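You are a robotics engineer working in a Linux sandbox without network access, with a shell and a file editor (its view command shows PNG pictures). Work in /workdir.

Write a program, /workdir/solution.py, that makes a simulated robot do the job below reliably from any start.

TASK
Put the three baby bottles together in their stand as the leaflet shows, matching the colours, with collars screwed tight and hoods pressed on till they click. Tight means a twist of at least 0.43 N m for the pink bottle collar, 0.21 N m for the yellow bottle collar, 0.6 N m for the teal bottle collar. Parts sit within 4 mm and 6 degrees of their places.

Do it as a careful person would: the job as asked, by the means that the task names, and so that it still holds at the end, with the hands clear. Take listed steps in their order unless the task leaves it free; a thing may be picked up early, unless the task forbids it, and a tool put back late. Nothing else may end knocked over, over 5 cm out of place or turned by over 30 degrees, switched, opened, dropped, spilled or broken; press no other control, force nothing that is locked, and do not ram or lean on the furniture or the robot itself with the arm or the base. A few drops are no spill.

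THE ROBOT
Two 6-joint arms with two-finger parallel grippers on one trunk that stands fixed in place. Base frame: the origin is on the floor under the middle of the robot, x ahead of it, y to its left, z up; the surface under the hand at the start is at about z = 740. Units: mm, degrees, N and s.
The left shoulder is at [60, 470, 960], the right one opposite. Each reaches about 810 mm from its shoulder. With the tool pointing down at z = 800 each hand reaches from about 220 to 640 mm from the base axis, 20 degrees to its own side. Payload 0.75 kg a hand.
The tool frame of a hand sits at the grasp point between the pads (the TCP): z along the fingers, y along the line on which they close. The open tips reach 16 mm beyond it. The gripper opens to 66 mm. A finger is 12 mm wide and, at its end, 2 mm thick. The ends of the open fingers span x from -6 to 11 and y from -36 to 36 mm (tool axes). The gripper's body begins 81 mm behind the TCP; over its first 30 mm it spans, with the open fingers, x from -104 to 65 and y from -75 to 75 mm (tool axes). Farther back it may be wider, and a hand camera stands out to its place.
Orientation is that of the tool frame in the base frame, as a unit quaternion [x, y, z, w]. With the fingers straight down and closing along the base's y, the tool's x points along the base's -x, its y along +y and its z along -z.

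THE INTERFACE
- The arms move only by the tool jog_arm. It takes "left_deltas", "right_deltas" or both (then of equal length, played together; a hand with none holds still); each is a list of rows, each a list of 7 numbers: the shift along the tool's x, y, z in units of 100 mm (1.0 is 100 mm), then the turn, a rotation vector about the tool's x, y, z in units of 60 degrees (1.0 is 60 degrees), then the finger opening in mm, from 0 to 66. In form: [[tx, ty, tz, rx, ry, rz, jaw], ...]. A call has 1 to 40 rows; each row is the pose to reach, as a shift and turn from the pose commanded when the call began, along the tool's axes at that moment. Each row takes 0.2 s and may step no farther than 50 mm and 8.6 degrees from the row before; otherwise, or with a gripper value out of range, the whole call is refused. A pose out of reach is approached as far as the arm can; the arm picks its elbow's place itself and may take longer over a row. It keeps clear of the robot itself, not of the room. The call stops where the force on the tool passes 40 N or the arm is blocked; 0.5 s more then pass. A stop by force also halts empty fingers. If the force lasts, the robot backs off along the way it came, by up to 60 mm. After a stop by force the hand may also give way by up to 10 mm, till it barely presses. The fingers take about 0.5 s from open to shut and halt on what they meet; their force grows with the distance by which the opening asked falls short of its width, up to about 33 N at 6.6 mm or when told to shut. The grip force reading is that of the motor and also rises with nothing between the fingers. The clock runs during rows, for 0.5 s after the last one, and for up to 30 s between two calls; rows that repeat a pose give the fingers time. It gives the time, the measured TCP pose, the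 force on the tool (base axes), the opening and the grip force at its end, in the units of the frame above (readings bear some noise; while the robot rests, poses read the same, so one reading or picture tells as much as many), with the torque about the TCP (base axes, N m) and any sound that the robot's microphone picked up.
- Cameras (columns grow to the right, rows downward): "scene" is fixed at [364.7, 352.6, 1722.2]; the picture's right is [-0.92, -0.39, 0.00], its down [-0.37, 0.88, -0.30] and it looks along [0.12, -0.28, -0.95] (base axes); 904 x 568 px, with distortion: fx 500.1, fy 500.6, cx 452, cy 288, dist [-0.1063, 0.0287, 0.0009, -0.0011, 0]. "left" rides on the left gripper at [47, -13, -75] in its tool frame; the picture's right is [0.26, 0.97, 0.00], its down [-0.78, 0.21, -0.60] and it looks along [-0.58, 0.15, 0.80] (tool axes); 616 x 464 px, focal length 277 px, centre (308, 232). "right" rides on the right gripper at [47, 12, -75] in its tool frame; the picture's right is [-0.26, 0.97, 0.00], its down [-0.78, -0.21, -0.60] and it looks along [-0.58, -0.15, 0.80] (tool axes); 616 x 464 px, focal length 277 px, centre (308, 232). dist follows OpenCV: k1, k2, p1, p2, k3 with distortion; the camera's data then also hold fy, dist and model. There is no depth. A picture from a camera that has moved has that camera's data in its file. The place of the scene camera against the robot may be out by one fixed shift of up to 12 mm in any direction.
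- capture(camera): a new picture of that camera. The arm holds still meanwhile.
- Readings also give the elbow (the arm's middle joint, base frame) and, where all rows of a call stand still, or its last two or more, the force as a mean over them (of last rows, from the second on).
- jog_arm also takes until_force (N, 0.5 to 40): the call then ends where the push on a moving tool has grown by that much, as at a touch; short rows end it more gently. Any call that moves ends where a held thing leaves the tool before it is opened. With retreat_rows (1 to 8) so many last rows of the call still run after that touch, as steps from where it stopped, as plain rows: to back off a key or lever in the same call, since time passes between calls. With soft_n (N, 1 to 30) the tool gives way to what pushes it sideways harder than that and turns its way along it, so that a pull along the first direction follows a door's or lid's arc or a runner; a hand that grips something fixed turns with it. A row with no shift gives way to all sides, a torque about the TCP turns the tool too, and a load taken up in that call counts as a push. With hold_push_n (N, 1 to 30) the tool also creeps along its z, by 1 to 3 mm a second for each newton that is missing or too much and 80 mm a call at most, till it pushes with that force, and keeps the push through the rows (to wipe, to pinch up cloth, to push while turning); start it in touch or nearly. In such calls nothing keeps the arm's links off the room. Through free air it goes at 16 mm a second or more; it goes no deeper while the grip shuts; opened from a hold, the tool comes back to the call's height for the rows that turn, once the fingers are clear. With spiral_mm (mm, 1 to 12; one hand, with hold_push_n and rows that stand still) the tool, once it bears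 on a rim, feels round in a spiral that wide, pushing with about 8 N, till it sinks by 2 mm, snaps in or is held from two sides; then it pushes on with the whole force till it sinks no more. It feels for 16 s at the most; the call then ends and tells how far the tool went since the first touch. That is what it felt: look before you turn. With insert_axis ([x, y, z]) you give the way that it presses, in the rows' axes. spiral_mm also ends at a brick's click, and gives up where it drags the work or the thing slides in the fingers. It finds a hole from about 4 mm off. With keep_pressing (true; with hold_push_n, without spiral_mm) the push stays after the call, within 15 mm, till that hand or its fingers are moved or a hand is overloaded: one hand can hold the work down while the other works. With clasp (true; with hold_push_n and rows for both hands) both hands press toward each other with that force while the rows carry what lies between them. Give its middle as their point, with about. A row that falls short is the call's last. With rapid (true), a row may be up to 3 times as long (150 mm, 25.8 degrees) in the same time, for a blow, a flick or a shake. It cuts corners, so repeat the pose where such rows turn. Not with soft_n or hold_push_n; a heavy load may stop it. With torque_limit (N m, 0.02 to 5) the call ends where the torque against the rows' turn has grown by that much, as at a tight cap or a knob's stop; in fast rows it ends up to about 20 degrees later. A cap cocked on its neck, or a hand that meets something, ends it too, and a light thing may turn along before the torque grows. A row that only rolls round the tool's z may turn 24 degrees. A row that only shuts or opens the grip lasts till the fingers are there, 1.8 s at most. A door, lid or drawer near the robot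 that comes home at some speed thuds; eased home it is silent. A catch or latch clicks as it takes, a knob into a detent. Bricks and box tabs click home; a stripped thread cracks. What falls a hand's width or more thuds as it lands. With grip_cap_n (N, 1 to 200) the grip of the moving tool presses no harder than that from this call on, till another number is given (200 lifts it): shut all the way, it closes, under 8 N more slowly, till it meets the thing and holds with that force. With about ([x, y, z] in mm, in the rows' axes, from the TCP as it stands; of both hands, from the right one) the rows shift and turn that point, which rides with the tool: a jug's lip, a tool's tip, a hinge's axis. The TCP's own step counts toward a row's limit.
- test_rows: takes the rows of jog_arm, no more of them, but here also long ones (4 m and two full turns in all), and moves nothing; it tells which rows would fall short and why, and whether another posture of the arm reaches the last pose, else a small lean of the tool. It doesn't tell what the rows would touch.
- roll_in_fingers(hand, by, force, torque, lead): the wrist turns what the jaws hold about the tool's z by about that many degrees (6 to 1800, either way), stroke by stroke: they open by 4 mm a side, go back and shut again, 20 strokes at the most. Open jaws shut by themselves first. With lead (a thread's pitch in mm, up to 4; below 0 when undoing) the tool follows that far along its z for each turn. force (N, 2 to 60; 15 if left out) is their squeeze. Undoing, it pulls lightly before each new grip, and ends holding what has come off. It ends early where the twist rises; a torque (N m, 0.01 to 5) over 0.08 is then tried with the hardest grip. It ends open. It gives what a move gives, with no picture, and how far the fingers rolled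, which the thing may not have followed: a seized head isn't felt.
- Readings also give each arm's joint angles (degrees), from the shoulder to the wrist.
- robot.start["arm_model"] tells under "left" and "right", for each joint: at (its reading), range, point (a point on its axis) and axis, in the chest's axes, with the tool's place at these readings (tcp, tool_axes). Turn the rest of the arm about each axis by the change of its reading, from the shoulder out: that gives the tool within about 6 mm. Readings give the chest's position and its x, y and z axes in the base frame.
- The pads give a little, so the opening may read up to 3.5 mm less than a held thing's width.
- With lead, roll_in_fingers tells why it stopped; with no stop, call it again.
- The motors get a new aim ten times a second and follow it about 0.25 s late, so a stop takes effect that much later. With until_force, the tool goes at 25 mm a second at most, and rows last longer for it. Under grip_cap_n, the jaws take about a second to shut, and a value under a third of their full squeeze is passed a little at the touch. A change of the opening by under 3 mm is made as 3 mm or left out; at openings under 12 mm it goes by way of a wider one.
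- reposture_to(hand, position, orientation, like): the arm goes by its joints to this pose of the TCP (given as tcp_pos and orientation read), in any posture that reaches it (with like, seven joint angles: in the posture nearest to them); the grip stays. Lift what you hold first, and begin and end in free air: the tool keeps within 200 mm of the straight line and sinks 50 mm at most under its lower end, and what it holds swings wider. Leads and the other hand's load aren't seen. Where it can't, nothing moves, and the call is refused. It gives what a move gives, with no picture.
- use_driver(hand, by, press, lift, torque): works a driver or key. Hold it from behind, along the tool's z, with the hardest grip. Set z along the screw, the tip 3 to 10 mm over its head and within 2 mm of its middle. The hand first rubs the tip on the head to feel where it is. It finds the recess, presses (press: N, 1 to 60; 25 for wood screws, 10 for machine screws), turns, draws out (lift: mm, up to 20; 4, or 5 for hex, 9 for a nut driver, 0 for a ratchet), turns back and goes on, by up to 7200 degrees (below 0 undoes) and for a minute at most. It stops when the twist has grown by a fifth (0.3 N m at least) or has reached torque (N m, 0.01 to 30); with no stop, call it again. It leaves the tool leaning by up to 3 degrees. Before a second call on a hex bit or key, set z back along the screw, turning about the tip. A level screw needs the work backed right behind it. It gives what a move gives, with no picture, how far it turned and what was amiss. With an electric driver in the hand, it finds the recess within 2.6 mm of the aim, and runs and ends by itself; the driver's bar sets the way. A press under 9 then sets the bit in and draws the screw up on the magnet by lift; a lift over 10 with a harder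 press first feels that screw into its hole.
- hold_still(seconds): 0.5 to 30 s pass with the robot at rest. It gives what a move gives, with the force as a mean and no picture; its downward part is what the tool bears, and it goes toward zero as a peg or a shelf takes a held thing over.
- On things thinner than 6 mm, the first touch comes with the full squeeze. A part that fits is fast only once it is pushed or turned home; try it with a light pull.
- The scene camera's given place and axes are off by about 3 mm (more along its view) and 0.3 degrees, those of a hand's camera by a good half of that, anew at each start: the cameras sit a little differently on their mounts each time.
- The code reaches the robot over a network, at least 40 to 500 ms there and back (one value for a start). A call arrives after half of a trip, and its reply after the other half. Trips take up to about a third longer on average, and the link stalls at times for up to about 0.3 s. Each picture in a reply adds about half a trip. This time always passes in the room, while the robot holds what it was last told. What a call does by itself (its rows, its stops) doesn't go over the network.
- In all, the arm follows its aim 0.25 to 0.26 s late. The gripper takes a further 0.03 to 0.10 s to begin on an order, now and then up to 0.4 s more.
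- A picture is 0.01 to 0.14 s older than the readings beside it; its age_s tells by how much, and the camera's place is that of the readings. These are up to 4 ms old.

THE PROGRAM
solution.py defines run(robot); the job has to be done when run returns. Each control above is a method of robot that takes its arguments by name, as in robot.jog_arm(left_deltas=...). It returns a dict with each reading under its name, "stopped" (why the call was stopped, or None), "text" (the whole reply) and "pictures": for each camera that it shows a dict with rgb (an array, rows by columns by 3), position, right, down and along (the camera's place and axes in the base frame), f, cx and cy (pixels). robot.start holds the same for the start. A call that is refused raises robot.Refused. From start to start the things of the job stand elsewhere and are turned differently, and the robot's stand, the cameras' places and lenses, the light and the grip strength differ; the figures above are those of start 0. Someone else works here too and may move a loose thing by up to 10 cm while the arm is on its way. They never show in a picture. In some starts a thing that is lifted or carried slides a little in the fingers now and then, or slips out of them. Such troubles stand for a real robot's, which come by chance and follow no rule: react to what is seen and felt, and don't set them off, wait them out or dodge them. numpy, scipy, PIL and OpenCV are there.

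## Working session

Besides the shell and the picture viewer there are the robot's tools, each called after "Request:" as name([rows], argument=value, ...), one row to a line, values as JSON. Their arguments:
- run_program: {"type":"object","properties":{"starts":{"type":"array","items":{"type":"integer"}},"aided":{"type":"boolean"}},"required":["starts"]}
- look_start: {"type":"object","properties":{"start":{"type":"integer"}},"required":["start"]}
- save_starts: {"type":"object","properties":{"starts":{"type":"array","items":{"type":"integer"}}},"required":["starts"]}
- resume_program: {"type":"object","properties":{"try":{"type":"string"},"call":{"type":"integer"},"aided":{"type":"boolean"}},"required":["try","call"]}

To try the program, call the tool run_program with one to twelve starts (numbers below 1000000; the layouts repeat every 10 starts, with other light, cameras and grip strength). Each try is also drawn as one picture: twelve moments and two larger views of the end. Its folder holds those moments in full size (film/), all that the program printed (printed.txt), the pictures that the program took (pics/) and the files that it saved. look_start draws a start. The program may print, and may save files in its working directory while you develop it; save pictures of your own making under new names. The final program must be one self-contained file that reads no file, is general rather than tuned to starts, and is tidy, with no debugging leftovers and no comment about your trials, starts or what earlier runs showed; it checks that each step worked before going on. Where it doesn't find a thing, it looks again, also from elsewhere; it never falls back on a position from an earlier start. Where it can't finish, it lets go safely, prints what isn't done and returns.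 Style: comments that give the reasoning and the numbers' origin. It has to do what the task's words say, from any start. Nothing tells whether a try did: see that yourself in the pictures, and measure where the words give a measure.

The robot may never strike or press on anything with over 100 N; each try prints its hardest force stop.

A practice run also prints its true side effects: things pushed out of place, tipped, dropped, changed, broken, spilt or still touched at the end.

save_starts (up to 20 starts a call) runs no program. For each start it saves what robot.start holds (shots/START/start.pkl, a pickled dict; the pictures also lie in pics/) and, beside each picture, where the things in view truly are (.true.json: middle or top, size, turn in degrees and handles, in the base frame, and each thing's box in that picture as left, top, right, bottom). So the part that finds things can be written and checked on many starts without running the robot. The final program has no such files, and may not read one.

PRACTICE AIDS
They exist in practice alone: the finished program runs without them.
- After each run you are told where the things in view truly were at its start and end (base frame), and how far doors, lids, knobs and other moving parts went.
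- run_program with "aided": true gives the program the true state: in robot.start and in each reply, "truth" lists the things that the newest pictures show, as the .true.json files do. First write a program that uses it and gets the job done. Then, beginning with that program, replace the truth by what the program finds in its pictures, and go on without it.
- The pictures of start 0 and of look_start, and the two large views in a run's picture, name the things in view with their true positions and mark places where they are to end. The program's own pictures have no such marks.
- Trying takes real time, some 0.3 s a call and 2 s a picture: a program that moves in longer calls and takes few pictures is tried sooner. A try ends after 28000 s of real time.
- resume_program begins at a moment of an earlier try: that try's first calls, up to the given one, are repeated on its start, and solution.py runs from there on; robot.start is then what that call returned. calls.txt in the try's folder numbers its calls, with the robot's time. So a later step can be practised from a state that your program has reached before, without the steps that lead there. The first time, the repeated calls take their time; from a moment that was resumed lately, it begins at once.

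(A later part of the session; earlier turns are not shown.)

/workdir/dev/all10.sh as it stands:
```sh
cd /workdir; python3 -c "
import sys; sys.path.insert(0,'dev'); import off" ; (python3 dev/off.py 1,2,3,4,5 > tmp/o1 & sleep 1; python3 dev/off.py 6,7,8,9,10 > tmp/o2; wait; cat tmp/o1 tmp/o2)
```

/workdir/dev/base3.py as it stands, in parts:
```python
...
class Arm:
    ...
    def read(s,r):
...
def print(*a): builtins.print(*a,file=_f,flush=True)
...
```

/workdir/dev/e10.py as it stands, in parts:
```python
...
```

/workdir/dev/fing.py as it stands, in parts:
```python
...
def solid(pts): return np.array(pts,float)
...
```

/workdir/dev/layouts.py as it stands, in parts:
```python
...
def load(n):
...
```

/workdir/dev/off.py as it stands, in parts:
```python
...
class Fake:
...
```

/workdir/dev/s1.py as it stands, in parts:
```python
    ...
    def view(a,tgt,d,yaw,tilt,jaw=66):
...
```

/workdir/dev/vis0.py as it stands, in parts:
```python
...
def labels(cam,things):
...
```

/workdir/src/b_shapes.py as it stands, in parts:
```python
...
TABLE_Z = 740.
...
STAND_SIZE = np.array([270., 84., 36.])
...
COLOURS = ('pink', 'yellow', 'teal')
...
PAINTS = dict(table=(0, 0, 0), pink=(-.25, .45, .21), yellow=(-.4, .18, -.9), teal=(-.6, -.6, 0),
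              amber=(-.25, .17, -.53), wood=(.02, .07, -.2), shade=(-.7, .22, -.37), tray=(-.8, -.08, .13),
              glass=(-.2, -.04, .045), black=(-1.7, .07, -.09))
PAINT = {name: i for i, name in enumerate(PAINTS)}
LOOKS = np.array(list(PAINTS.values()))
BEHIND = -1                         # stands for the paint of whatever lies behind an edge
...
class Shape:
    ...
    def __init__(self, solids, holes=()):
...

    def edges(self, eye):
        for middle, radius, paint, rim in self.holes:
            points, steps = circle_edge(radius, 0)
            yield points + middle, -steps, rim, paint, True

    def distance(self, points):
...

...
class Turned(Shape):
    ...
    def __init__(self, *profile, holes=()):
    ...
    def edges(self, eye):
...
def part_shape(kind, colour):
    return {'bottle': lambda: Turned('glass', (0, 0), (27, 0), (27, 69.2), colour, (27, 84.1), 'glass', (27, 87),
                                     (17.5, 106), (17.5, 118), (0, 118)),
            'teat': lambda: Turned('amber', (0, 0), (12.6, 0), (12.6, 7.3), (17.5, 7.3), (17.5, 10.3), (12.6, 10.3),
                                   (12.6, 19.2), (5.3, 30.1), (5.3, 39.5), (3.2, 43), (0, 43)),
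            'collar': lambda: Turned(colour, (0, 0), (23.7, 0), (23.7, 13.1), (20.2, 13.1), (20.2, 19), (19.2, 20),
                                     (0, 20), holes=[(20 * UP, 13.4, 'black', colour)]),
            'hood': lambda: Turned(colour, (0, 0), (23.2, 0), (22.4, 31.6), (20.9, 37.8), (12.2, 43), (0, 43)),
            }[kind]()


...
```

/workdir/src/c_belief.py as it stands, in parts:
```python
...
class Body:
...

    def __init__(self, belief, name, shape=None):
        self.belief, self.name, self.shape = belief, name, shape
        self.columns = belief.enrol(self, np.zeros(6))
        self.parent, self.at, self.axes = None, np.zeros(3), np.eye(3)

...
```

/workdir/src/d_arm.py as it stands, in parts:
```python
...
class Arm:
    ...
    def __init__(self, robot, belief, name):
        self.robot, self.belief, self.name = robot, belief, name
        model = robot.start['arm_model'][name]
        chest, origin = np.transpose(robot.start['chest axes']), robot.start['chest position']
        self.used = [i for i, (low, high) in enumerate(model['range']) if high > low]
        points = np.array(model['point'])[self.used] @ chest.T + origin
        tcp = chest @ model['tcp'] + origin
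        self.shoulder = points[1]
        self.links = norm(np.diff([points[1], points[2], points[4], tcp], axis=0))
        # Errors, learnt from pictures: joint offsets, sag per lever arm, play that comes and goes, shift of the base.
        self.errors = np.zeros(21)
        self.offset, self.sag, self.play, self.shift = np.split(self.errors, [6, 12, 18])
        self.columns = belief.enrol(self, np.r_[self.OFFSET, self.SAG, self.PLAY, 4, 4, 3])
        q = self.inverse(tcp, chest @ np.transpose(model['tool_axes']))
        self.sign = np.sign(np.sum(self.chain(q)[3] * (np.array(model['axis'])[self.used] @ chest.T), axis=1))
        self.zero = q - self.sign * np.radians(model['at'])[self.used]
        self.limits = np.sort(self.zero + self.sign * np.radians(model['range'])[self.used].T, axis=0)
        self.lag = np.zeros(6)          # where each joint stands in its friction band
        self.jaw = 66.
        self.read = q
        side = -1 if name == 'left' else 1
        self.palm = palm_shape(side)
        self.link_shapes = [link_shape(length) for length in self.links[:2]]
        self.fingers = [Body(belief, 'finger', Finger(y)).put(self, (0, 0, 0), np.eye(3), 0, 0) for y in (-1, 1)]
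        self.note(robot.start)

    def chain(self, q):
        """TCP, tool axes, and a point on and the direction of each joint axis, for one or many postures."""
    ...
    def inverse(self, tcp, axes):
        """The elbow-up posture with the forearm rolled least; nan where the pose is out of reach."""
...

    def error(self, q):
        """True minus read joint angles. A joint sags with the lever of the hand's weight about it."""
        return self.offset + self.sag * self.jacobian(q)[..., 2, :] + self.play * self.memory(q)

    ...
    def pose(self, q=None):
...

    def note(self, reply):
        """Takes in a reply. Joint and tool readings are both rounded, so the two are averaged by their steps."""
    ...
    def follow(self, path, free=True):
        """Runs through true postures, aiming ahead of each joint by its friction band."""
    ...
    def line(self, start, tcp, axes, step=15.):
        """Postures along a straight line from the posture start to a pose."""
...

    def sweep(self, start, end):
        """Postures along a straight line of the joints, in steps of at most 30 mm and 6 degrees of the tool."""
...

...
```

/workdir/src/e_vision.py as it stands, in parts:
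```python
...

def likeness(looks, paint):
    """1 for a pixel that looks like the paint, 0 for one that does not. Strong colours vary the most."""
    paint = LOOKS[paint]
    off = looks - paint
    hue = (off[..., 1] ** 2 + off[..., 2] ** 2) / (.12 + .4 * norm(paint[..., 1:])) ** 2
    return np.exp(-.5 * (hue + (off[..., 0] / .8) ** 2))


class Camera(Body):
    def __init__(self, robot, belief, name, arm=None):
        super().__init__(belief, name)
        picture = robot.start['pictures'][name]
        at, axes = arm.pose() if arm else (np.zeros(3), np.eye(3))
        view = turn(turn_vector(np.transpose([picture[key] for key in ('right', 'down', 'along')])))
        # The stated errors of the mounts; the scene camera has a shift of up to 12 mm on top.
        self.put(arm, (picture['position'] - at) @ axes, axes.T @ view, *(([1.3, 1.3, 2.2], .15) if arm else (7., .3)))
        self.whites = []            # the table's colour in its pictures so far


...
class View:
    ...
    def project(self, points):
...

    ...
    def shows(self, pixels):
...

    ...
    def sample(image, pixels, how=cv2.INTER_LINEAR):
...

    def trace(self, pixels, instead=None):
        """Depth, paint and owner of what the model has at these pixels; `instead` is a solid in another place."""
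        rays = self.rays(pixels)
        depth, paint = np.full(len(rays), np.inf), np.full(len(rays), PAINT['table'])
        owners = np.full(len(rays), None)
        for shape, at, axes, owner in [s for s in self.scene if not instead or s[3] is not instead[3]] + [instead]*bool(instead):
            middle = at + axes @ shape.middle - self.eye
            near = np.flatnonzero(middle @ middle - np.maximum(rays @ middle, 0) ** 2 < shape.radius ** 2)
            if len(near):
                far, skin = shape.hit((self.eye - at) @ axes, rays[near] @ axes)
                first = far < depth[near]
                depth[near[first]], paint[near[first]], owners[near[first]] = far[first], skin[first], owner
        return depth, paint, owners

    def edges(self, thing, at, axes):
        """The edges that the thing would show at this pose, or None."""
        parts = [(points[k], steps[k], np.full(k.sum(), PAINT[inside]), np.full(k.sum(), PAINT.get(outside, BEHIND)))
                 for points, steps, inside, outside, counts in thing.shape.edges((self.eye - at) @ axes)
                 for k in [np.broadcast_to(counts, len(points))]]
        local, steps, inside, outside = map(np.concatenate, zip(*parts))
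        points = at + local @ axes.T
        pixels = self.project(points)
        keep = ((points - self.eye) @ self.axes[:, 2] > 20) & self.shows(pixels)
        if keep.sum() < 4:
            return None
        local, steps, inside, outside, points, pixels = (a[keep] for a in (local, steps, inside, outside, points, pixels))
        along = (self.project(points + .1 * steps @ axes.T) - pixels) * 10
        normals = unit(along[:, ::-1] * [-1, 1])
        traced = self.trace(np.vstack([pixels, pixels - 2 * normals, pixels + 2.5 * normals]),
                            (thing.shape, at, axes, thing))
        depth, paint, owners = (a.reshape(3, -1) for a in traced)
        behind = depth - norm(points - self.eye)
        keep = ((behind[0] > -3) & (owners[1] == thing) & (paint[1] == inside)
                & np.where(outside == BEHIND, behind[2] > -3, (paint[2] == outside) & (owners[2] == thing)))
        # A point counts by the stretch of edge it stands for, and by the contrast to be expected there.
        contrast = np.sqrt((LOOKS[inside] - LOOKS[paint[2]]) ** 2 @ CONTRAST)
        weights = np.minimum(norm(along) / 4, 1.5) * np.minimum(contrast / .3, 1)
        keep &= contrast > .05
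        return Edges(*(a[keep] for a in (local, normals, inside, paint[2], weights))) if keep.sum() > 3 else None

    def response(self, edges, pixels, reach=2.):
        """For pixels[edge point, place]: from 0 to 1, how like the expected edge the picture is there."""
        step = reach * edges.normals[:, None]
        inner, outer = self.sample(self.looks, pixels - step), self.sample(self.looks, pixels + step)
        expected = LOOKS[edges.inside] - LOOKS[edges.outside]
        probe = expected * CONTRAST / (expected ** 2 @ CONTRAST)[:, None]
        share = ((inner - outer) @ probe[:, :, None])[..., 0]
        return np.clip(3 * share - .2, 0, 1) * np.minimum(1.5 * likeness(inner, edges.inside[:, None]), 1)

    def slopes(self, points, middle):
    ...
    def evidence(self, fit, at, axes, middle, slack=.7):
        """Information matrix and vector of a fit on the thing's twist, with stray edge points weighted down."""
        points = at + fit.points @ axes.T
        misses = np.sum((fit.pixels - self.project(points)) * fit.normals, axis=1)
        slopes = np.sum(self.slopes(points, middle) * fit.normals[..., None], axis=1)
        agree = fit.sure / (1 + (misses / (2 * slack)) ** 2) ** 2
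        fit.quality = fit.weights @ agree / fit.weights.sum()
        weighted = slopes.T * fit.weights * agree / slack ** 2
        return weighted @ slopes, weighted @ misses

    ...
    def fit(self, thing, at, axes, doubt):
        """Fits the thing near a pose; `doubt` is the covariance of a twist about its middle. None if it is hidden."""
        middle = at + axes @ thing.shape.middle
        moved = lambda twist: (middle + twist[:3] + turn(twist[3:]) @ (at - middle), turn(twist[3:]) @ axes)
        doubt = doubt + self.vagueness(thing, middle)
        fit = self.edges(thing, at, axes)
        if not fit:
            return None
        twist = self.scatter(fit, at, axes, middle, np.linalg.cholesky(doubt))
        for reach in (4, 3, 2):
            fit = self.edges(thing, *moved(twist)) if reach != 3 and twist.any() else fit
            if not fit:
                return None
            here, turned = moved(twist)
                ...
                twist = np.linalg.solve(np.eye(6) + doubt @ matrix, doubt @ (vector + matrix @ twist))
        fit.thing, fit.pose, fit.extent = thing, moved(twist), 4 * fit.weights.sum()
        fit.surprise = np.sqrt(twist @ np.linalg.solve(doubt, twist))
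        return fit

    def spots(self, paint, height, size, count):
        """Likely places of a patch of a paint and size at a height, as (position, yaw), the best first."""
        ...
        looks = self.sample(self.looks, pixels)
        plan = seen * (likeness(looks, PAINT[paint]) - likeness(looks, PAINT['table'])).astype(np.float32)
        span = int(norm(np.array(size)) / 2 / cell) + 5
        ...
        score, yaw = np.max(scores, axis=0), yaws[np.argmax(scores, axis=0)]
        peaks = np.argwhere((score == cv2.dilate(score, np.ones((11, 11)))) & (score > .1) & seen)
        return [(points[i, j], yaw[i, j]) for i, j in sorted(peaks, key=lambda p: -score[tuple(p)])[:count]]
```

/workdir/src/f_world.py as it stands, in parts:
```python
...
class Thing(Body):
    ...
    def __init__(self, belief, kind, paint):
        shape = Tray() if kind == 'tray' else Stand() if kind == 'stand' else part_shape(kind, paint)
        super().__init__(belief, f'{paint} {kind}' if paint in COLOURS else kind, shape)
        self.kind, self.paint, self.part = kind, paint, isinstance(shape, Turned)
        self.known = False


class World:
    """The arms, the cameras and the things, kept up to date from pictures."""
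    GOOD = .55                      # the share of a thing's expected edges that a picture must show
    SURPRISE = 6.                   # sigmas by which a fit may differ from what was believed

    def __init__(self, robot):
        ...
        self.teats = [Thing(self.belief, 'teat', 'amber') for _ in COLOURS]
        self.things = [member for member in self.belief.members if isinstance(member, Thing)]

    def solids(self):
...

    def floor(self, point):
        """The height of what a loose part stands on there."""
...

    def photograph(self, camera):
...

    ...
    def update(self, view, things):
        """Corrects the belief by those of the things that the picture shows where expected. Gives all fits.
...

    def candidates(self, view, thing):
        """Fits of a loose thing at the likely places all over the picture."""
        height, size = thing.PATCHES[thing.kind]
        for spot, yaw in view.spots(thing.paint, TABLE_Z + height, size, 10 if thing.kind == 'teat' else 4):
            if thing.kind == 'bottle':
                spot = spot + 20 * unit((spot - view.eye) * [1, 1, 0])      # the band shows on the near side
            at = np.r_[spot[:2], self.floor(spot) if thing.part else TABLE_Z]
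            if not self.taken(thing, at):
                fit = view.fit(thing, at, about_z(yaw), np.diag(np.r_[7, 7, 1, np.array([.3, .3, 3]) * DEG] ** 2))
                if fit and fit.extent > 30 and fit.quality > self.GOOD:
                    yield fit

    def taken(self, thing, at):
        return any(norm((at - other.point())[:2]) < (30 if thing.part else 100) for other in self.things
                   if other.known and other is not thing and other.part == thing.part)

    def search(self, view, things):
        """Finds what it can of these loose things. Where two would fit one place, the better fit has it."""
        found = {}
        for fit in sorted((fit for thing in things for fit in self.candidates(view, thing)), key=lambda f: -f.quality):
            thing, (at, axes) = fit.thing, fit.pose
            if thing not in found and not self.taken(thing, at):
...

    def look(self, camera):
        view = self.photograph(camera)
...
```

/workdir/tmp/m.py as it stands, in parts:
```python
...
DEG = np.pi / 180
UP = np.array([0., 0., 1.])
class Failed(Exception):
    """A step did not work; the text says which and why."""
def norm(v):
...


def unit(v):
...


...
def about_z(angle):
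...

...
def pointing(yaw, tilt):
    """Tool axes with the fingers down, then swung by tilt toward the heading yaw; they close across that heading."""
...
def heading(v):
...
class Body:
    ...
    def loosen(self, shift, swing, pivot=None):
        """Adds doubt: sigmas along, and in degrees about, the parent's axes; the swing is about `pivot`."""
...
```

View /workdir/tmp/a.png

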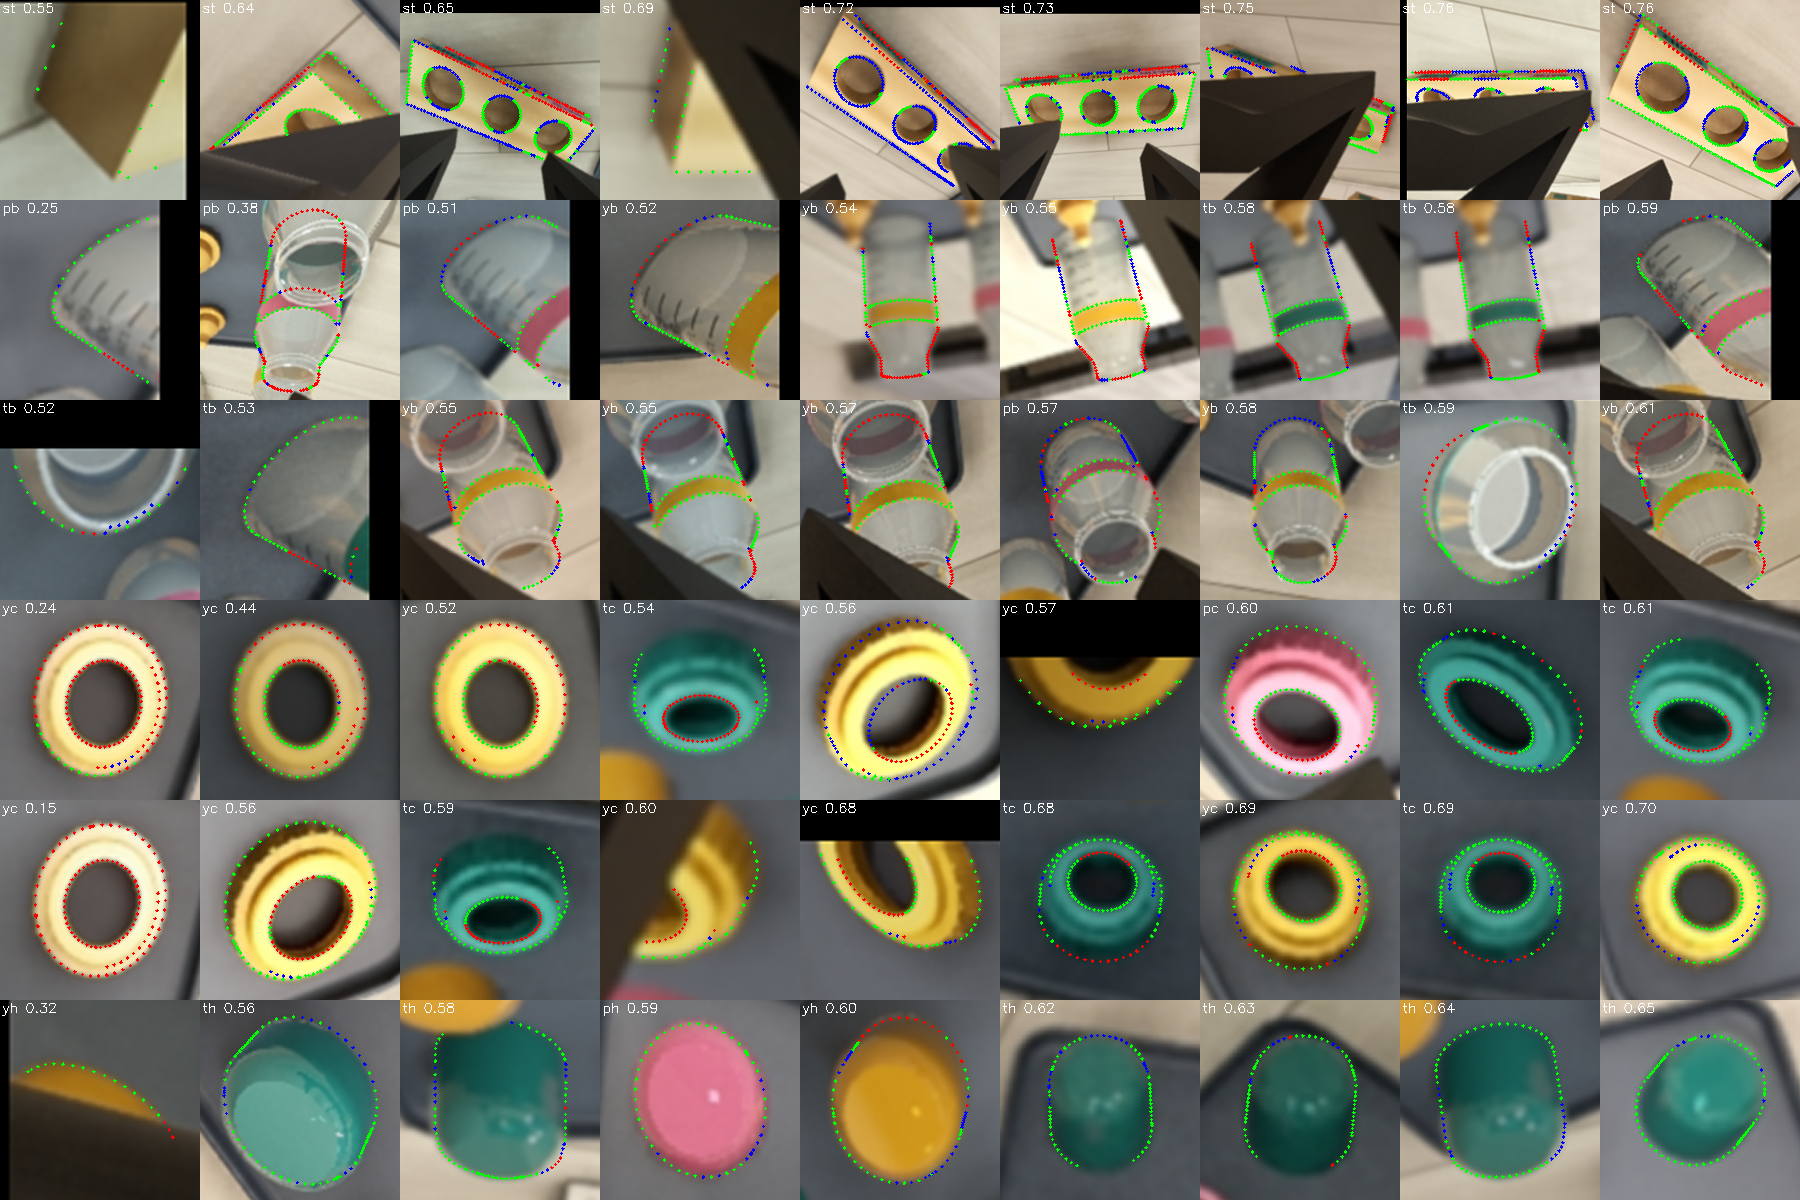

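```bash
cd /workdir && python3 - <<'E'
s=open('src/b_shapes.py').read()
s=s.replace('''wood=(.02, .07, -.2), shade=(-.7, .22, -.37), tray=(-.8, -.08, .13),
              glass=(-.2, -.04, .045), black=(-1.7, .07, -.09))
''','''wood=(.02, .1, -.25), tray=(-.8, -.08, .13), glass=(-.2, -.04, .045),
              black=(-1.7, .07, -.09))
PAINTS |= {f'dark {name}': np.add(PAINTS[name], (-.8, 0, 0)) for name in COLOURS + ('wood',)}
''')
s=s.replace("'shade'","'dark wood'").replace("13.4, 'black', colour","13.4, f'dark {colour}', colour")
open('src/b_shapes.py','w').write(s)
s=open('src/e_vision.py').read()
a=s.index("def likeness"); b=s.index("class Camera")
s=s[:a]+'''def likeness(looks, paint):
    """1 for a pixel that looks like the paint, 0 for one that does not. Light bleaches a hue, and shade deepens it."""
    paint, chroma = LOOKS[paint], looks[..., 1:]
    strength = np.sum(chroma * paint[..., 1:], axis=-1) / (norm(paint[..., 1:]) ** 2 + 1e-6)
    nearest = paint[..., 1:] * np.clip(strength, np.clip(.35 - looks[..., 0], .15, .45), 2.2)[..., None]
    off = norm(chroma - nearest) / (.08 + .2 * norm(nearest))
    return np.exp(-.5 * (off ** 2 + (looks[..., 0] - paint[..., 0]) ** 2))


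'''+s[b:]
s=s.replace('''        share = ((inner - outer) @ probe[:, :, None])[..., 0]
''','''        share = ((inner - outer) @ probe[:, :, None])[..., 0]
        share = np.where(edges.inside[:, None] == PAINT['glass'], abs(share), share)    # glass is lighter or darker
''')
s=s.replace('''        keep &= contrast > .05
''','''        weights[(inside == PAINT['glass']) & (outside == BEHIND)] *= .4
        keep &= contrast > .05
''')
s=s.replace('''        fit.quality = fit.weights @ agree / fit.weights.sum()
''','''        fit.shown = fit.sure / (1 + (misses / 1.8) ** 4)
''')
s=s.replace('''        fit.thing, fit.pose, fit.extent = thing, moved(twist), 4 * fit.weights.sum()
''','''        # Glass alone is no proof: only the band tells one bottle from another.
        telling = fit.weights * ((fit.inside != PAINT['glass']) | (fit.outside == PAINT.get(thing.paint)))
        fit.thing, fit.pose, fit.extent = thing, moved(twist), 4 * telling.sum()
        fit.quality = min(weights @ fit.shown / (weights.sum() + 1e-6) for weights in (telling, fit.weights))
''')
s=s.replace("(likeness(looks, PAINT[paint]) - likeness(looks, PAINT['table'])).astype(np.float32)","likeness(looks, PAINT[paint]) * (1 - likeness(looks, PAINT['table']))")
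s=s.replace("(score > .1)","(score > .04)")
open('src/e_vision.py','w').write(s)
s=open('src/c_belief.py').read()
s=s.replace('''    def __init__(self, belief, name, shape=None):
        self.belief, self.name, self.shape = belief, name, shape''','''    def __init__(self, belief, name, shape=None, paint='black'):
        self.belief, self.name, self.shape, self.paint = belief, name, shape, paint''')
open('src/c_belief.py','w').write(s)
s=open('src/f_world.py').read()
s=s.replace("else kind, shape)\n        self.kind, self.paint, self.part = kind, paint, isinstance(shape, Turned)","else kind, shape, paint)\n        self.kind, self.part = kind, isinstance(shape, Turned)")
open('src/f_world.py','w').write(s)
E
export OMP_NUM_THREADS=1; sh dev/all10.sh | cut -c1-170; python3 dev/weak.py tray bottle bottle? collar collar? hood
```

```text
shift [-0.7 -3.4] -0.01 missing [] tr0.7 tr0.7 st0.7 pc0.6 yc0.2 tc0.6 ph1.1 yh0.4 th0.4 pb0.7 yb0.6 tb0.4 te0.8 te0.4 te0.5
shift [-0.   2.8] 0.10 missing [] tr0.7 tr0.3 st0.7 pc0.7 yc0.7 tc0.3 ph0.7 yh0.6 th0.8 pb0.3 yb0.5 tb0.7 te1.0 te0.7 te0.2
shift [-4.3 -7. ] 0.30 missing ['teal bottle'] tr0.6 tr0.7 st0.5 pc0.6 yc0.3 tc0.9 ph0.5 yh0.8 th0.7 pb0.4 yb3.4 te0.2 te0.2 te0.1
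shift [-3.5  0.2] 0.05 missing [] tr0.7 tr1.1 st0.6 pc0.8 yc119.9 tc0.8 ph0.7 yh117.4 th0.6 pb1.1 yb0.8 tb0.5 te0.3 te0.7 te0.9
shift [-4.3 -2.2] -0.06 missing [] tr0.6 tr0.5 st0.2 pc0.1 yc0.8 tc0.7 ph0.6 yh0.8 th1.0 pb0.7 yb0.7 tb0.9 te0.9 te0.8 te0.2
shift [ 0.2 -7.5] 0.20 missing [] tr0.1 tr1.5 st0.4 pc0.3 yc0.3 tc0.2 ph1.3 yh0.7 th0.4 pb0.6 yb1.2 tb0.6 te0.3 te0.9 te1.0
shift [-0.5  4.3] 0.06 missing [] tr1.2 tr0.8 st0.1 pc0.7 yc0.6 tc0.7 ph0.7 yh0.8 th0.9 pb0.6 yb0.2 tb0.4 te0.9 te0.6 te0.6
shift [-4.  -4.6] 0.15 missing [] tr0.9 tr1.1 st0.4 pc0.6 yc0.6 tc0.4 ph0.4 yh0.5 th0.5 pb0.3 yb0.3 tb0.9 te1.0 te0.5 te0.6
shift [ 4.3 -6.1] 0.37 missing [] tr0.6 tr0.7 st0.3 pc0.6 yc0.2 tc0.3 ph0.7 yh0.8 th0.3 pb0.3 yb0.6 tb0.7 te0.7 te0.3 te0.3
shift [ 2.2 -0.4] 0.24 missing [] tr0.5 tr0.7 st0.5 pc0.6 yc0.7 tc0.2 ph1.0 yh0.2 th1.0 pb0.7 yb0.8 tb0.8 te0.7 te0.2 te0.5
tray 131 [67.8 72.6 86.  96.  99.5]
stand 95 [44.6 79.6 87.  91.4 96.8]
bottle 125 [53.5 77.4 85.7 90.8 92.9]
bottle? 24 [83.3 83.8 87.4 92.3 93.5]
teat 194 [76.5 88.3 93.3 96.4 97.9]
collar 166 [38.7 79.3 90.5 94.  96.1]
hood 157 [10.9 79.4 92.  95.5 98.6]
```

```bash
cd /workdir && python3 - <<'E'
s=open('src/e_vision.py').read()
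s=s.replace('''    def spots(self, paint''','''    def fill(self, fit):
        """How far the picture has the thing's own colour within the outline; this tells a hood from a collar."""
        thing, (at, axes) = fit.thing, fit.pose
        corners = self.project(at + thing.shape.corners @ axes.T)
        pixels = corners.min(0) + np.ptp(corners, axis=0) * np.mgrid[:1:24j, :1:24j].reshape(2, -1).T
        _, paint, owners = self.trace(pixels, (thing.shape, at, axes, thing))
        own = (owners == thing) & (paint == PAINT[thing.paint]) & self.shows(pixels)
        like = likeness(self.sample(self.looks, pixels), PAINT[thing.paint])[own]
        return np.minimum(2.5 * like, 1).sum() / (own.sum() + 1e-6)

    def spots(self, paint''')
open('src/e_vision.py','w').write(s)
s=open('src/f_world.py').read()
s=s.replace('''                if fit and fit.extent > 30 and fit.quality > self.GOOD:
                    yield fit
''','''                if fit and fit.extent > 30 and fit.quality > self.GOOD:
                    fit.quality *= view.fill(fit)
                    if fit.quality > self.GOOD:
                        yield fit
''').replace("GOOD = .55 ","GOOD = .6  ")
open('src/f_world.py','w').write(s)
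E
export OMP_NUM_THREADS=1; sh dev/all10.sh | cut -c1-170 | sed -n 3,4p; python3 dev/off.py 3 1,2,3 | head -7;  python3 dev/off.py 4 0 | head -1; python3 dev/off.py 3 1,2,5 >/dev/null
```

```text
shift [-4.3 -7. ] 0.30 missing ['teal bottle'] tr0.7 tr0.6 st0.5 pc0.6 yc0.3 tc0.9 ph0.5 yh0.8 th0.7 pb0.4 yb3.4 te0.2 te0.2 te0.1
shift [-3.8  0.3] 0.10 missing [] tr0.7 tr1.0 st0.4 pc1.0 yc0.5 tc1.1 ph0.6 yh0.3 th0.9 pb1.0 yb0.7 tb0.4 te0.3 te0.6 te0.8
0 s 2.0s st:0.91/1.8 tr:0.81/2.7 tr:0.70/2.3 yc:0.96/0.5 yh:0.95/1.4 te:0.93/0.7 ph:0.93/1.2 te:0.92/0.6 pc:0.91/0.4 th:0.91/1.0 tc:0.90/0.3 te:0.88/0.5
1 l 0.6s fi:1.00/1.4 fi:1.00/1.1 tr:0.80/1.8 st:0.82/1.7 te:0.91/1.0 te:0.92/0.8 te:0.96/0.2 pb:0.89/1.1
2 l 0.5s fi:0.96/0.6 fi:1.00/0.5 tr:0.85/1.7 pb:0.77/1.5 st:0.99/0.2 te:0.95/1.0 te:0.98/0.6 te:0.98/0.6
3 l 0.6s fi:0.99/0.3 fi:0.90/0.6 tr:0.71/0.9 st:1.00/1.2 pb:0.78/1.0 te:0.97/0.8 te:0.97/0.7
4 l 0.7s fi:1.00/0.5 fi:1.00/0.4 st:0.88/1.2 yc:1.00/0.8 te:0.95/1.2 tc:0.98/0.6 tr:1.00/0.5 ph:0.99/0.3!21 yh:0.76/1.7!19
5 l 0.6s fi:0.98/0.3 fi:1.00/0.3 st:1.00/1.2 tr:0.80/0.7 pb:0.54/0.6!167 te:0.82/0.7 te:0.94/0.3 tr:1.00/0.6!14
6 r 0.6s fi:1.00/1.4 fi:0.96/0.5 st:0.88/1.8 tr:0.99/1.3 yc:0.87/1.0 tc:0.89/0.6 pc:0.93/0.6 ph:0.96/1.3 yh:0.99/1.4 th:0.98/0.8
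0 s 2.8s st:0.89/1.5 tr:0.73/1.6 tr:0.66/1.0 th:0.97/1.5 yc:0.95/0.4 te:0.93/0.6 te:0.93/0.5 te:0.92/0.6 pc:0.92/0.4 yh:0.92/1.6 tc:0.87/0.5 ph:0.78/1.3
```

View /workdir/tmp/a.png

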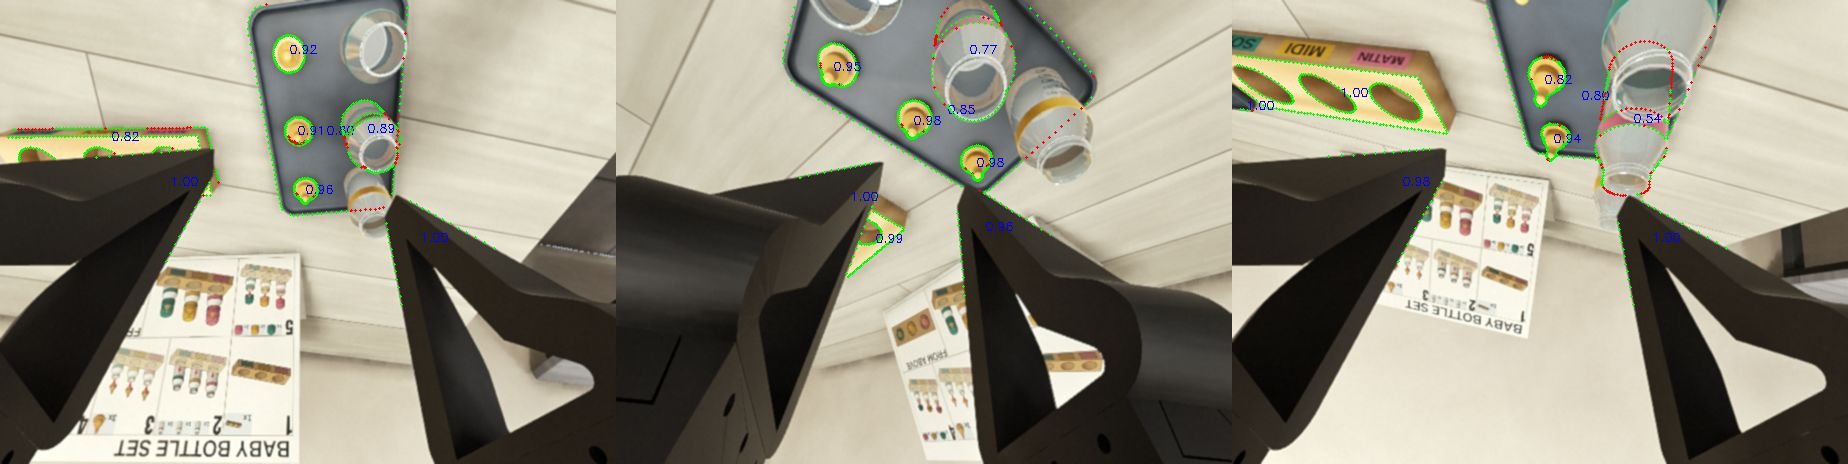

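```bash
cd /workdir && python3 - <<'E'
s=open('src/e_vision.py').read()
s=s.replace("def spots(self, paint, height, size, count):","def spots(self, paint, height, size):")
s=s.replace("key=lambda p: -score[tuple(p)])[:count]]","key=lambda p: -score[tuple(p)])]")
s=s.replace('''        for shape, at, axes, owner in [s for s in self.scene if not instead or s[3] is not instead[3]] + [instead]*bool(instead):
''','''        scene = [solid for solid in self.scene if solid[3] is not instead[3]] + [instead] if instead else self.scene
        for shape, at, axes, owner in scene:
''')
open('src/e_vision.py','w').write(s)
s=open('src/b_shapes.py').read()
s=s.replace('''    def edges(self, eye):
        for middle, radius, paint, rim''','''    def skin(self, step):
        """Points all over the surface, about a step apart."""
        points = [self.corners]
        for corners, _ in self.solids:
            for a, b, c in corners[ConvexHull(corners).simplices]:
                t = np.linspace(0, 1, int(2 * max(norm(b - a), norm(c - a)) / step) + 2)
                points += [a + u * (b - a) + t[t <= 1.001 - u, None] * (c - a) for u in t]
        points = np.vstack(points)
        return points[np.unique((points / step).round(), axis=0, return_index=True)[1]]

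    def edges(self, eye):
        for middle, radius, paint, rim''')
open('src/b_shapes.py','w').write(s)
s=open('src/d_arm.py').read()
s=s.replace('''        self.note(robot.start)
''','''        self.skins = [self.palm.skin(14)] + [finger.shape.skin(6) for finger in self.fingers]
        self.held = None
        self.note(robot.start)
''')
s=s.replace('''    def error(self, q):''','''    def allows(self, q, spare=2 * DEG):
        """Whether postures are within the joints' ranges, and clear of the stretched elbow's singularity."""
        return ((q > self.limits[0] + spare) & (q < self.limits[1] - spare)).all(-1) & (q[..., 2] > 16 * DEG)

    def bearing(self, point):
        return heading(point - self.shoulder)

    def error(self, q):''')
open('src/d_arm.py','w').write(s)
s=open('src/f_world.py').read()
a=s.index("    def candidates(self"); b=s.index("    def taken(self")
s=s[:a]+'''    def candidates(self, view, thing):
        """Fits of a loose thing at the likely places all over the picture."""
        height, size = thing.PATCHES[thing.kind]
        tries = 8 if thing.kind == 'teat' else 4
        for spot, yaw in view.spots(thing.paint, TABLE_Z + height, size):
            owner = view.trace(view.project(spot[None]))[2][0]
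            if thing.kind == 'bottle':
                spot = spot + 20 * unit((spot - view.eye) * [1, 1, 0])      # the band shows on the near side
            at = np.r_[spot[:2], self.floor(spot) if thing.part else TABLE_Z]
            if self.taken(thing, at) or thing.part and owner not in (None, thing, *self.trays):
                continue
            fit = view.fit(thing, at, about_z(yaw), np.diag(np.r_[7, 7, 1, np.array([.3, .3, 3]) * DEG] ** 2))
            if fit and fit.extent > 30 and fit.quality > self.GOOD:
                fit.quality *= view.fill(fit) if thing.part else 1
                if fit.quality > self.GOOD:
                    yield fit
            tries -= 1
            if not tries:
                return

'''+s[b:]
a=s.index("    def look(self")
s=s[:a]+'''    def read_labels(self, view):
        """Adds up how much of each colour the stand's sides show at each well."""
        at, axes = self.stand.pose()
        side = np.sign(axes[:, 1] @ (view.eye - at))
        patch = np.mgrid[-24:25:6, :1, 12:25:4].reshape(3, -1).T + [0, side * STAND_SIZE[1] / 2, 0]
        pixels = view.project(at + (self.stand.shape.wells[:, None] + patch) @ axes.T)
        _, paint, owners = (a.reshape(pixels.shape[:2]) for a in view.trace(pixels.reshape(-1, 2)))
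        seen = view.shows(pixels) & (owners == self.stand) & (paint == PAINT['dark wood'])
        looks = view.sample(view.looks, pixels)
        for k, colour in enumerate(COLOURS):
            self.labels[:, k] += np.mean(seen * likeness(looks, PAINT[colour]), axis=1)

    def look(self, *cameras):
        """Updates all that the cameras show, and searches for loose things that are not where they were."""
        for thing in self.things:
            thing.seen = thing.missed = False
        for camera in cameras:
            view = self.photograph(camera)
            known = [thing for thing in self.things if thing.known]
            fingers = camera.parent.fingers if camera.parent and camera.parent.gap > 40 else []
            view.fits = self.update(view, fingers + known)
            for thing in known:
                fit = view.fits.get(thing)
                if fit and not fit.good and fit.extent > 60:
                    # Perhaps it has slid in the fingers, or been nudged.
                    doubt = np.diag(np.repeat([6, 6 * DEG if thing.parent else DEG], 3) ** 2)
                    fit = view.fit(thing, *thing.pose(), doubt)
                    if fit and fit.extent > 60 and fit.quality > self.GOOD + .15:
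                        thing.loosen(*((6, 6) if thing.parent else ((6, 6, 0), (0, 0, 0 if thing.part else 3))))
                        view.fits |= self.update(view, [thing])
                    thing.missed |= not view.fits[thing].good
                thing.seen |= thing in view.fits and view.fits[thing].good
            for part in (False, True):
                lost = [thing for thing in self.things if thing.part == part and not thing.parent
                        and (thing.missed and not thing.seen or not thing.known)]
                for thing, fit in self.search(view, lost).items():
                    thing.seen, view.fits[thing] = True, fit
            if self.stand.seen and camera.parent:
                self.read_labels(view)
        return view
'''
s=s.replace("        self.known = False\n","        self.skin = shape.skin(10)\n        self.known = self.seen = self.missed = False\n")
s=s.replace('''        self.things = [member''','''        self.labels = np.zeros((3, 3))
        self.things = [member''')
open('src/f_world.py','w').write(s)
E
cat > src/g_moves.py <<'E'


# --------------------------------------------------------------------------------------------------------- moving

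class Mover(World):
    """Moves that keep clear of all that is known."""
    FAR = 40.                       # clearances are not worked out beyond this
    MARGIN = 18.                    # on the way: the arm cuts corners and sags by up to a centimetre

    def other(self, arm):
        return self.left if arm is self.right else self.right

    def room(self, points, ignore=(), radii=0.):
        """For points[pose, point]: each pose's clearance from the solids."""
        least = np.full(points.shape[:2], self.FAR) + radii
        for shape, at, axes, owner in self.solids():
            if owner is None or owner not in ignore:
                near = norm(points - (at + axes @ shape.middle)) - shape.radius < least
                if near.any():
                    least[near] = np.minimum(least[near], shape.distance((points[near] - at) @ axes))
        return (least - radii).min(1)

    def clearance(self, arm, postures, jaw=None, ignore=(), load=True):
        half = np.array([0, (max(arm.jaw, arm.gap) if jaw is None else jaw) / 2, 0])
        skin = [arm.skins[0], arm.skins[1] - half, arm.skins[2] + half]
        if arm.held and load:
            skin.append(arm.held.at + arm.held.skin @ arm.held.axes.T)
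        tcp, axes, joints, _ = arm.chain(postures)
        hand = tcp[:, None] + np.vstack(skin) @ axes.swapaxes(1, 2)
        forearm = joints[:, 2:3] + np.linspace(0, 1, 9)[:, None] * (joints[:, 4:5] - joints[:, 2:3])
        radii = np.r_[np.zeros(hand.shape[1]), np.full(9, 42.)]
        return self.room(np.hstack([hand, forearm]) + arm.shift, (arm, *arm.fingers, arm.held, *ignore), radii)

    def raised(self, arm, q, height):
        """The posture so much higher, drawn back toward the shoulder as far as the reach demands."""
        tcp, axes = arm.pose(q)
        back = np.outer(np.arange(0, 200, 10), about_z(q[0])[:, 0])
        postures = arm.inverse(tcp + height * UP - back, axes)
        return postures[np.argmax(arm.allows(postures))]

    def route(self, arm, stops):
        """Joint lines through these postures. Where the wrist bends through straight, it does so unrolled."""
        path = [stops[0][None]]
        for a, b in zip(stops, stops[1:]):
            if a[4] * b[4] < 0:
                middle = a + a[4] / (a[4] - b[4]) * (b - a)
                for bend in np.sign([a[4], b[4]]) * 12 * DEG:
                    path.append(arm.sweep(path[-1][-1], np.r_[middle[:3], 0, bend, middle[3] + middle[5]]))
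            path += [arm.sweep(path[-1][-1], b), b[None]]
        return np.vstack(path[1:])

    def travel(self, arm, goal):
        """Goes to a posture by the lowest route that is clear."""
        start = arm.q
        ends = self.clearance(arm, np.array([start, goal]))
        routes = [[]]
        for height in (30, 60, 100, 150):
            up, over = self.raised(arm, start, height), self.raised(arm, goal, height)
            routes += [[up], [over], [up, over]]
        routes += [[up, self.rest(arm), over]]
        for vias in routes:
            if np.isnan(vias).any():
                continue
            path = self.route(arm, [start, *vias, goal])
            apart = norm(arm.pose(path)[0][:, None] - arm.pose(np.array([start, goal]))[0])
            if (self.clearance(arm, path) > np.minimum((ends + .25 * apart).min(1) - 1, self.MARGIN)).all():
                return self.go(arm, path)
        raise Failed(f'the {arm.name} arm has no clear way')

    def go(self, arm, path, free=True):
        if not arm.allows(path, 0).all():
            raise Failed(f'the {arm.name} arm cannot reach')
        stopped = arm.follow(path, free)
        if stopped:
            raise Failed(f'the {arm.name} arm was stopped: {stopped}')

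    def shift(self, arm, tcp, axes=None, step=12., within=np.inf):
        """A short straight move; made again while friction leaves the hand farther off than `within`."""
        axes = arm.pose()[1] if axes is None else axes
        for _ in range(3):
            self.go(arm, arm.line(arm.q, tcp, axes, step))
            if norm(arm.pose()[0] - tcp) < within:
                break

    def rest(self, arm):
        """High beside the trays, out of the scene camera's way."""
        point = arm.shoulder + [240, 30 * np.sign(arm.shoulder[1]), 60]
        return arm.inverse(point, pointing(arm.bearing(point), 0))

    def park(self, arm):
        if abs(arm.q - self.rest(arm)).max() > 8 * DEG:
            self.travel(arm, self.rest(arm))

    def inspect(self, arm, target, yaw, tilt, distance, lowest=930.):
        """Brings the hand's camera to look at a point, as nearly from this heading, tilt and distance as it can."""
        offs = np.mgrid[-60:61:15, -30:21:10, -60:91:30].reshape(3, -1).T
        offs = offs[np.argsort(norm(offs / [20, 12, 50]), kind='stable')]
        axes = pointing(yaw + offs[:, 0] * DEG, tilt + offs[:, 1] * DEG)
        # The fingers hide the lower half of the picture; the middle of the upper half is 14 degrees off their line.
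        tcp = target - (axes @ (arm.camera.at + np.outer(distance + offs[:, 2], unit(np.array([-.25, 0, 1]))))[..., None])[..., 0]
        postures = arm.inverse(tcp, axes)
        for q in postures[arm.allows(postures, 6 * DEG) & (tcp[:, 2] > lowest) & (self.strain(postures) < 3)]:
            if self.clearance(arm, q[None], 66)[0] > 30:
                arm.jaw = arm.jaw if arm.held else 66.
                return self.travel(arm, q)
        raise Failed(f'the {arm.name} arm finds no place to look from')

    @staticmethod
    def strain(q):
        """A cost for postures that are hard to steer: elbow nearly straight or shut, wrist nearly straight or rolled."""
        q = abs(np.nan_to_num(q)) / DEG
        return (np.maximum(50 - q[..., 2], 0) ** 2 / 300 + np.maximum(q[..., 2] - 125, 0) / 3
                + np.maximum(25 - q[..., 4], 0) / 4 + np.maximum(q[..., 3] - 55, 0) / 8)

    def choose(self, arm, tcp, axes, cost, way, jaw, ignore=(), least=2., wanted=10.):
        """The index of the best pose among many, or None. `way` are offsets [pose, step] that must be clear too."""
        postures = arm.inverse(tcp[:, None] + way, axes[:, None])
        smooth = abs(np.diff(np.nan_to_num(postures), axis=1)).max((1, 2)) < 40 * DEG
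        cost = np.where(arm.allows(postures).all(1) & smooth, cost + self.strain(postures).max(1), np.inf)
        best, best_cost = None, np.inf
        for i in np.argsort(cost):
            if cost[i] >= best_cost:
                break
            room = self.clearance(arm, postures[i], jaw, ignore, load=False).min()
            if room > least and cost[i] + max(wanted - room, 0) / 2 < best_cost:
                best, best_cost = i, cost[i] + max(wanted - room, 0) / 2
        return best
E
python3 - <<'E'
import sys; sys.path.insert(0,'/workdir/dev')
from off import *
st,calls=pickle.load(open('/workdir/runs/014_start1/calls.pkl','rb'))
t=time.time(); w=Mover(Fake(st)); print(time.time()-t)
print(w.left.limits/DEG, w.right.limits/DEG, [len(s) for s in w.left.skins], w.left.q/DEG, w.rest(w.left)/DEG)
for n,kw,r in calls[:2]: print(r['text'][:900]); break
E
grep -n "def hold\|def press\|def screw\|def drag" -A28 dev/e10.py dev/e9.py | head -120
```

```text
0.8405625820159912
[[-175.   -92.8   -9.2 -175.  -105.  -175. ]
 [ 175.    81.2  166.8  175.   126.   175. ]] [[-175.   -92.8   -9.2 -175.  -105.  -175. ]
 [ 175.    81.2  166.8  175.   126.   175. ]] [430, 337, 337] [-18.2  25.1  71.2  -0.1  84.5 -18.2] [  7.1 -10.4 108.3   0.   82.1  -0. ]
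clock: 2.6
left_tcp_pos: [299.2, 501.5, 1021.8]
left_orientation: [-0.041, 0.999, 0.002, 0.006]
left_wrist_force: [5.2, 0.3, 1.5]
left_wrist_torque: [0.0, -0.06, 0.02]
left_finger_gap: 66.0
left_grip_force: 0.0
left_joint angles: [-7.4, -22.3, 0.0, 119.6, -0.1, 82.0, -2.8]
left_elbow: [1.9, 461.8, 1259.9]
right_tcp_pos: [275.8, -87.6, 1057.0]
right_orientation: [0.0, 1.0, -0.007, -0.004]
right_wrist_force: [1.3, 2.3, 2.1]
right_wrist_torque: [-0.15, 0.0, 0.01]
right_finger_gap: 66.0
right_grip_force: 0.1
right_joint angles: [60.6, 16.8, 0.0, 68.1, 0.1, 96.1, 60.6]
right_elbow: [131.0, -345.0, 1230.1]
left joints allow a turn about the tool's z of: [170.0, -170.0]
chest position: [0.0, -0.0, 960.1]
chest axes: [[1.0, 0.0, 0.0], [0.0, 1.0, 0.0], [0.0, 0.0, 1.0]]
```

```bash
cd /workdir && tail -n 32 dev/e10.py | cut -c1-260; grep -n "def press" -A16 dev/*.py | cut -c1-240 | head -40
```

```text
def main(robot):
    L,R=arms(robot); c=np.array([381,3,868.])
    O=ori(-55,8); ax=O[:,0]*3+O[:,2]*16
    L.joint(c+80*UP-ax,O,jaw=12); L.snap('s'); L.go(c+50*UP-ax,O,fine=1); L.snap('s')
    L.play(L.line(L.true()[0]-7*UP,O,2),tag='press',free=False)
    K=np.array([43,160,150,10,37,10.4])*1000; qc=L.qc.copy(); q0=L.q.copy(); c0=qc.copy()
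    for k in range(14):
        J=L.k.fk(L.q,True)[2]; p0,R0=L.k.fk(qc); qc=qc+J[:3].T@(-3*UP)/K; p,Rr=L.k.fk(qc)
        r=L.call('jog_arm','press',left_deltas=[[float(x) for x in (*(R0.T@(p-p0)/100),*(np.degrees(logR(R0.T@Rr))/60),12)]]*2); tr(L,'teal bottle hood')
        print('   lag',np.round(np.degrees(qc-c0-L.q+q0),2).tolist(),'tau',np.round(-J.T@np.r_[L.F,L.T*1000]/1000,2).tolist())
        if 'click' in L.r['text']: print(L.r['text'],list(L.r))
        if L.F[2]>34: break
    L.s=L.q-qc-L.mid; L.go(L.true()[0]+40*UP,O); tr(L,'teal bottle hood'); tr(L,'teal bottle collar')
```

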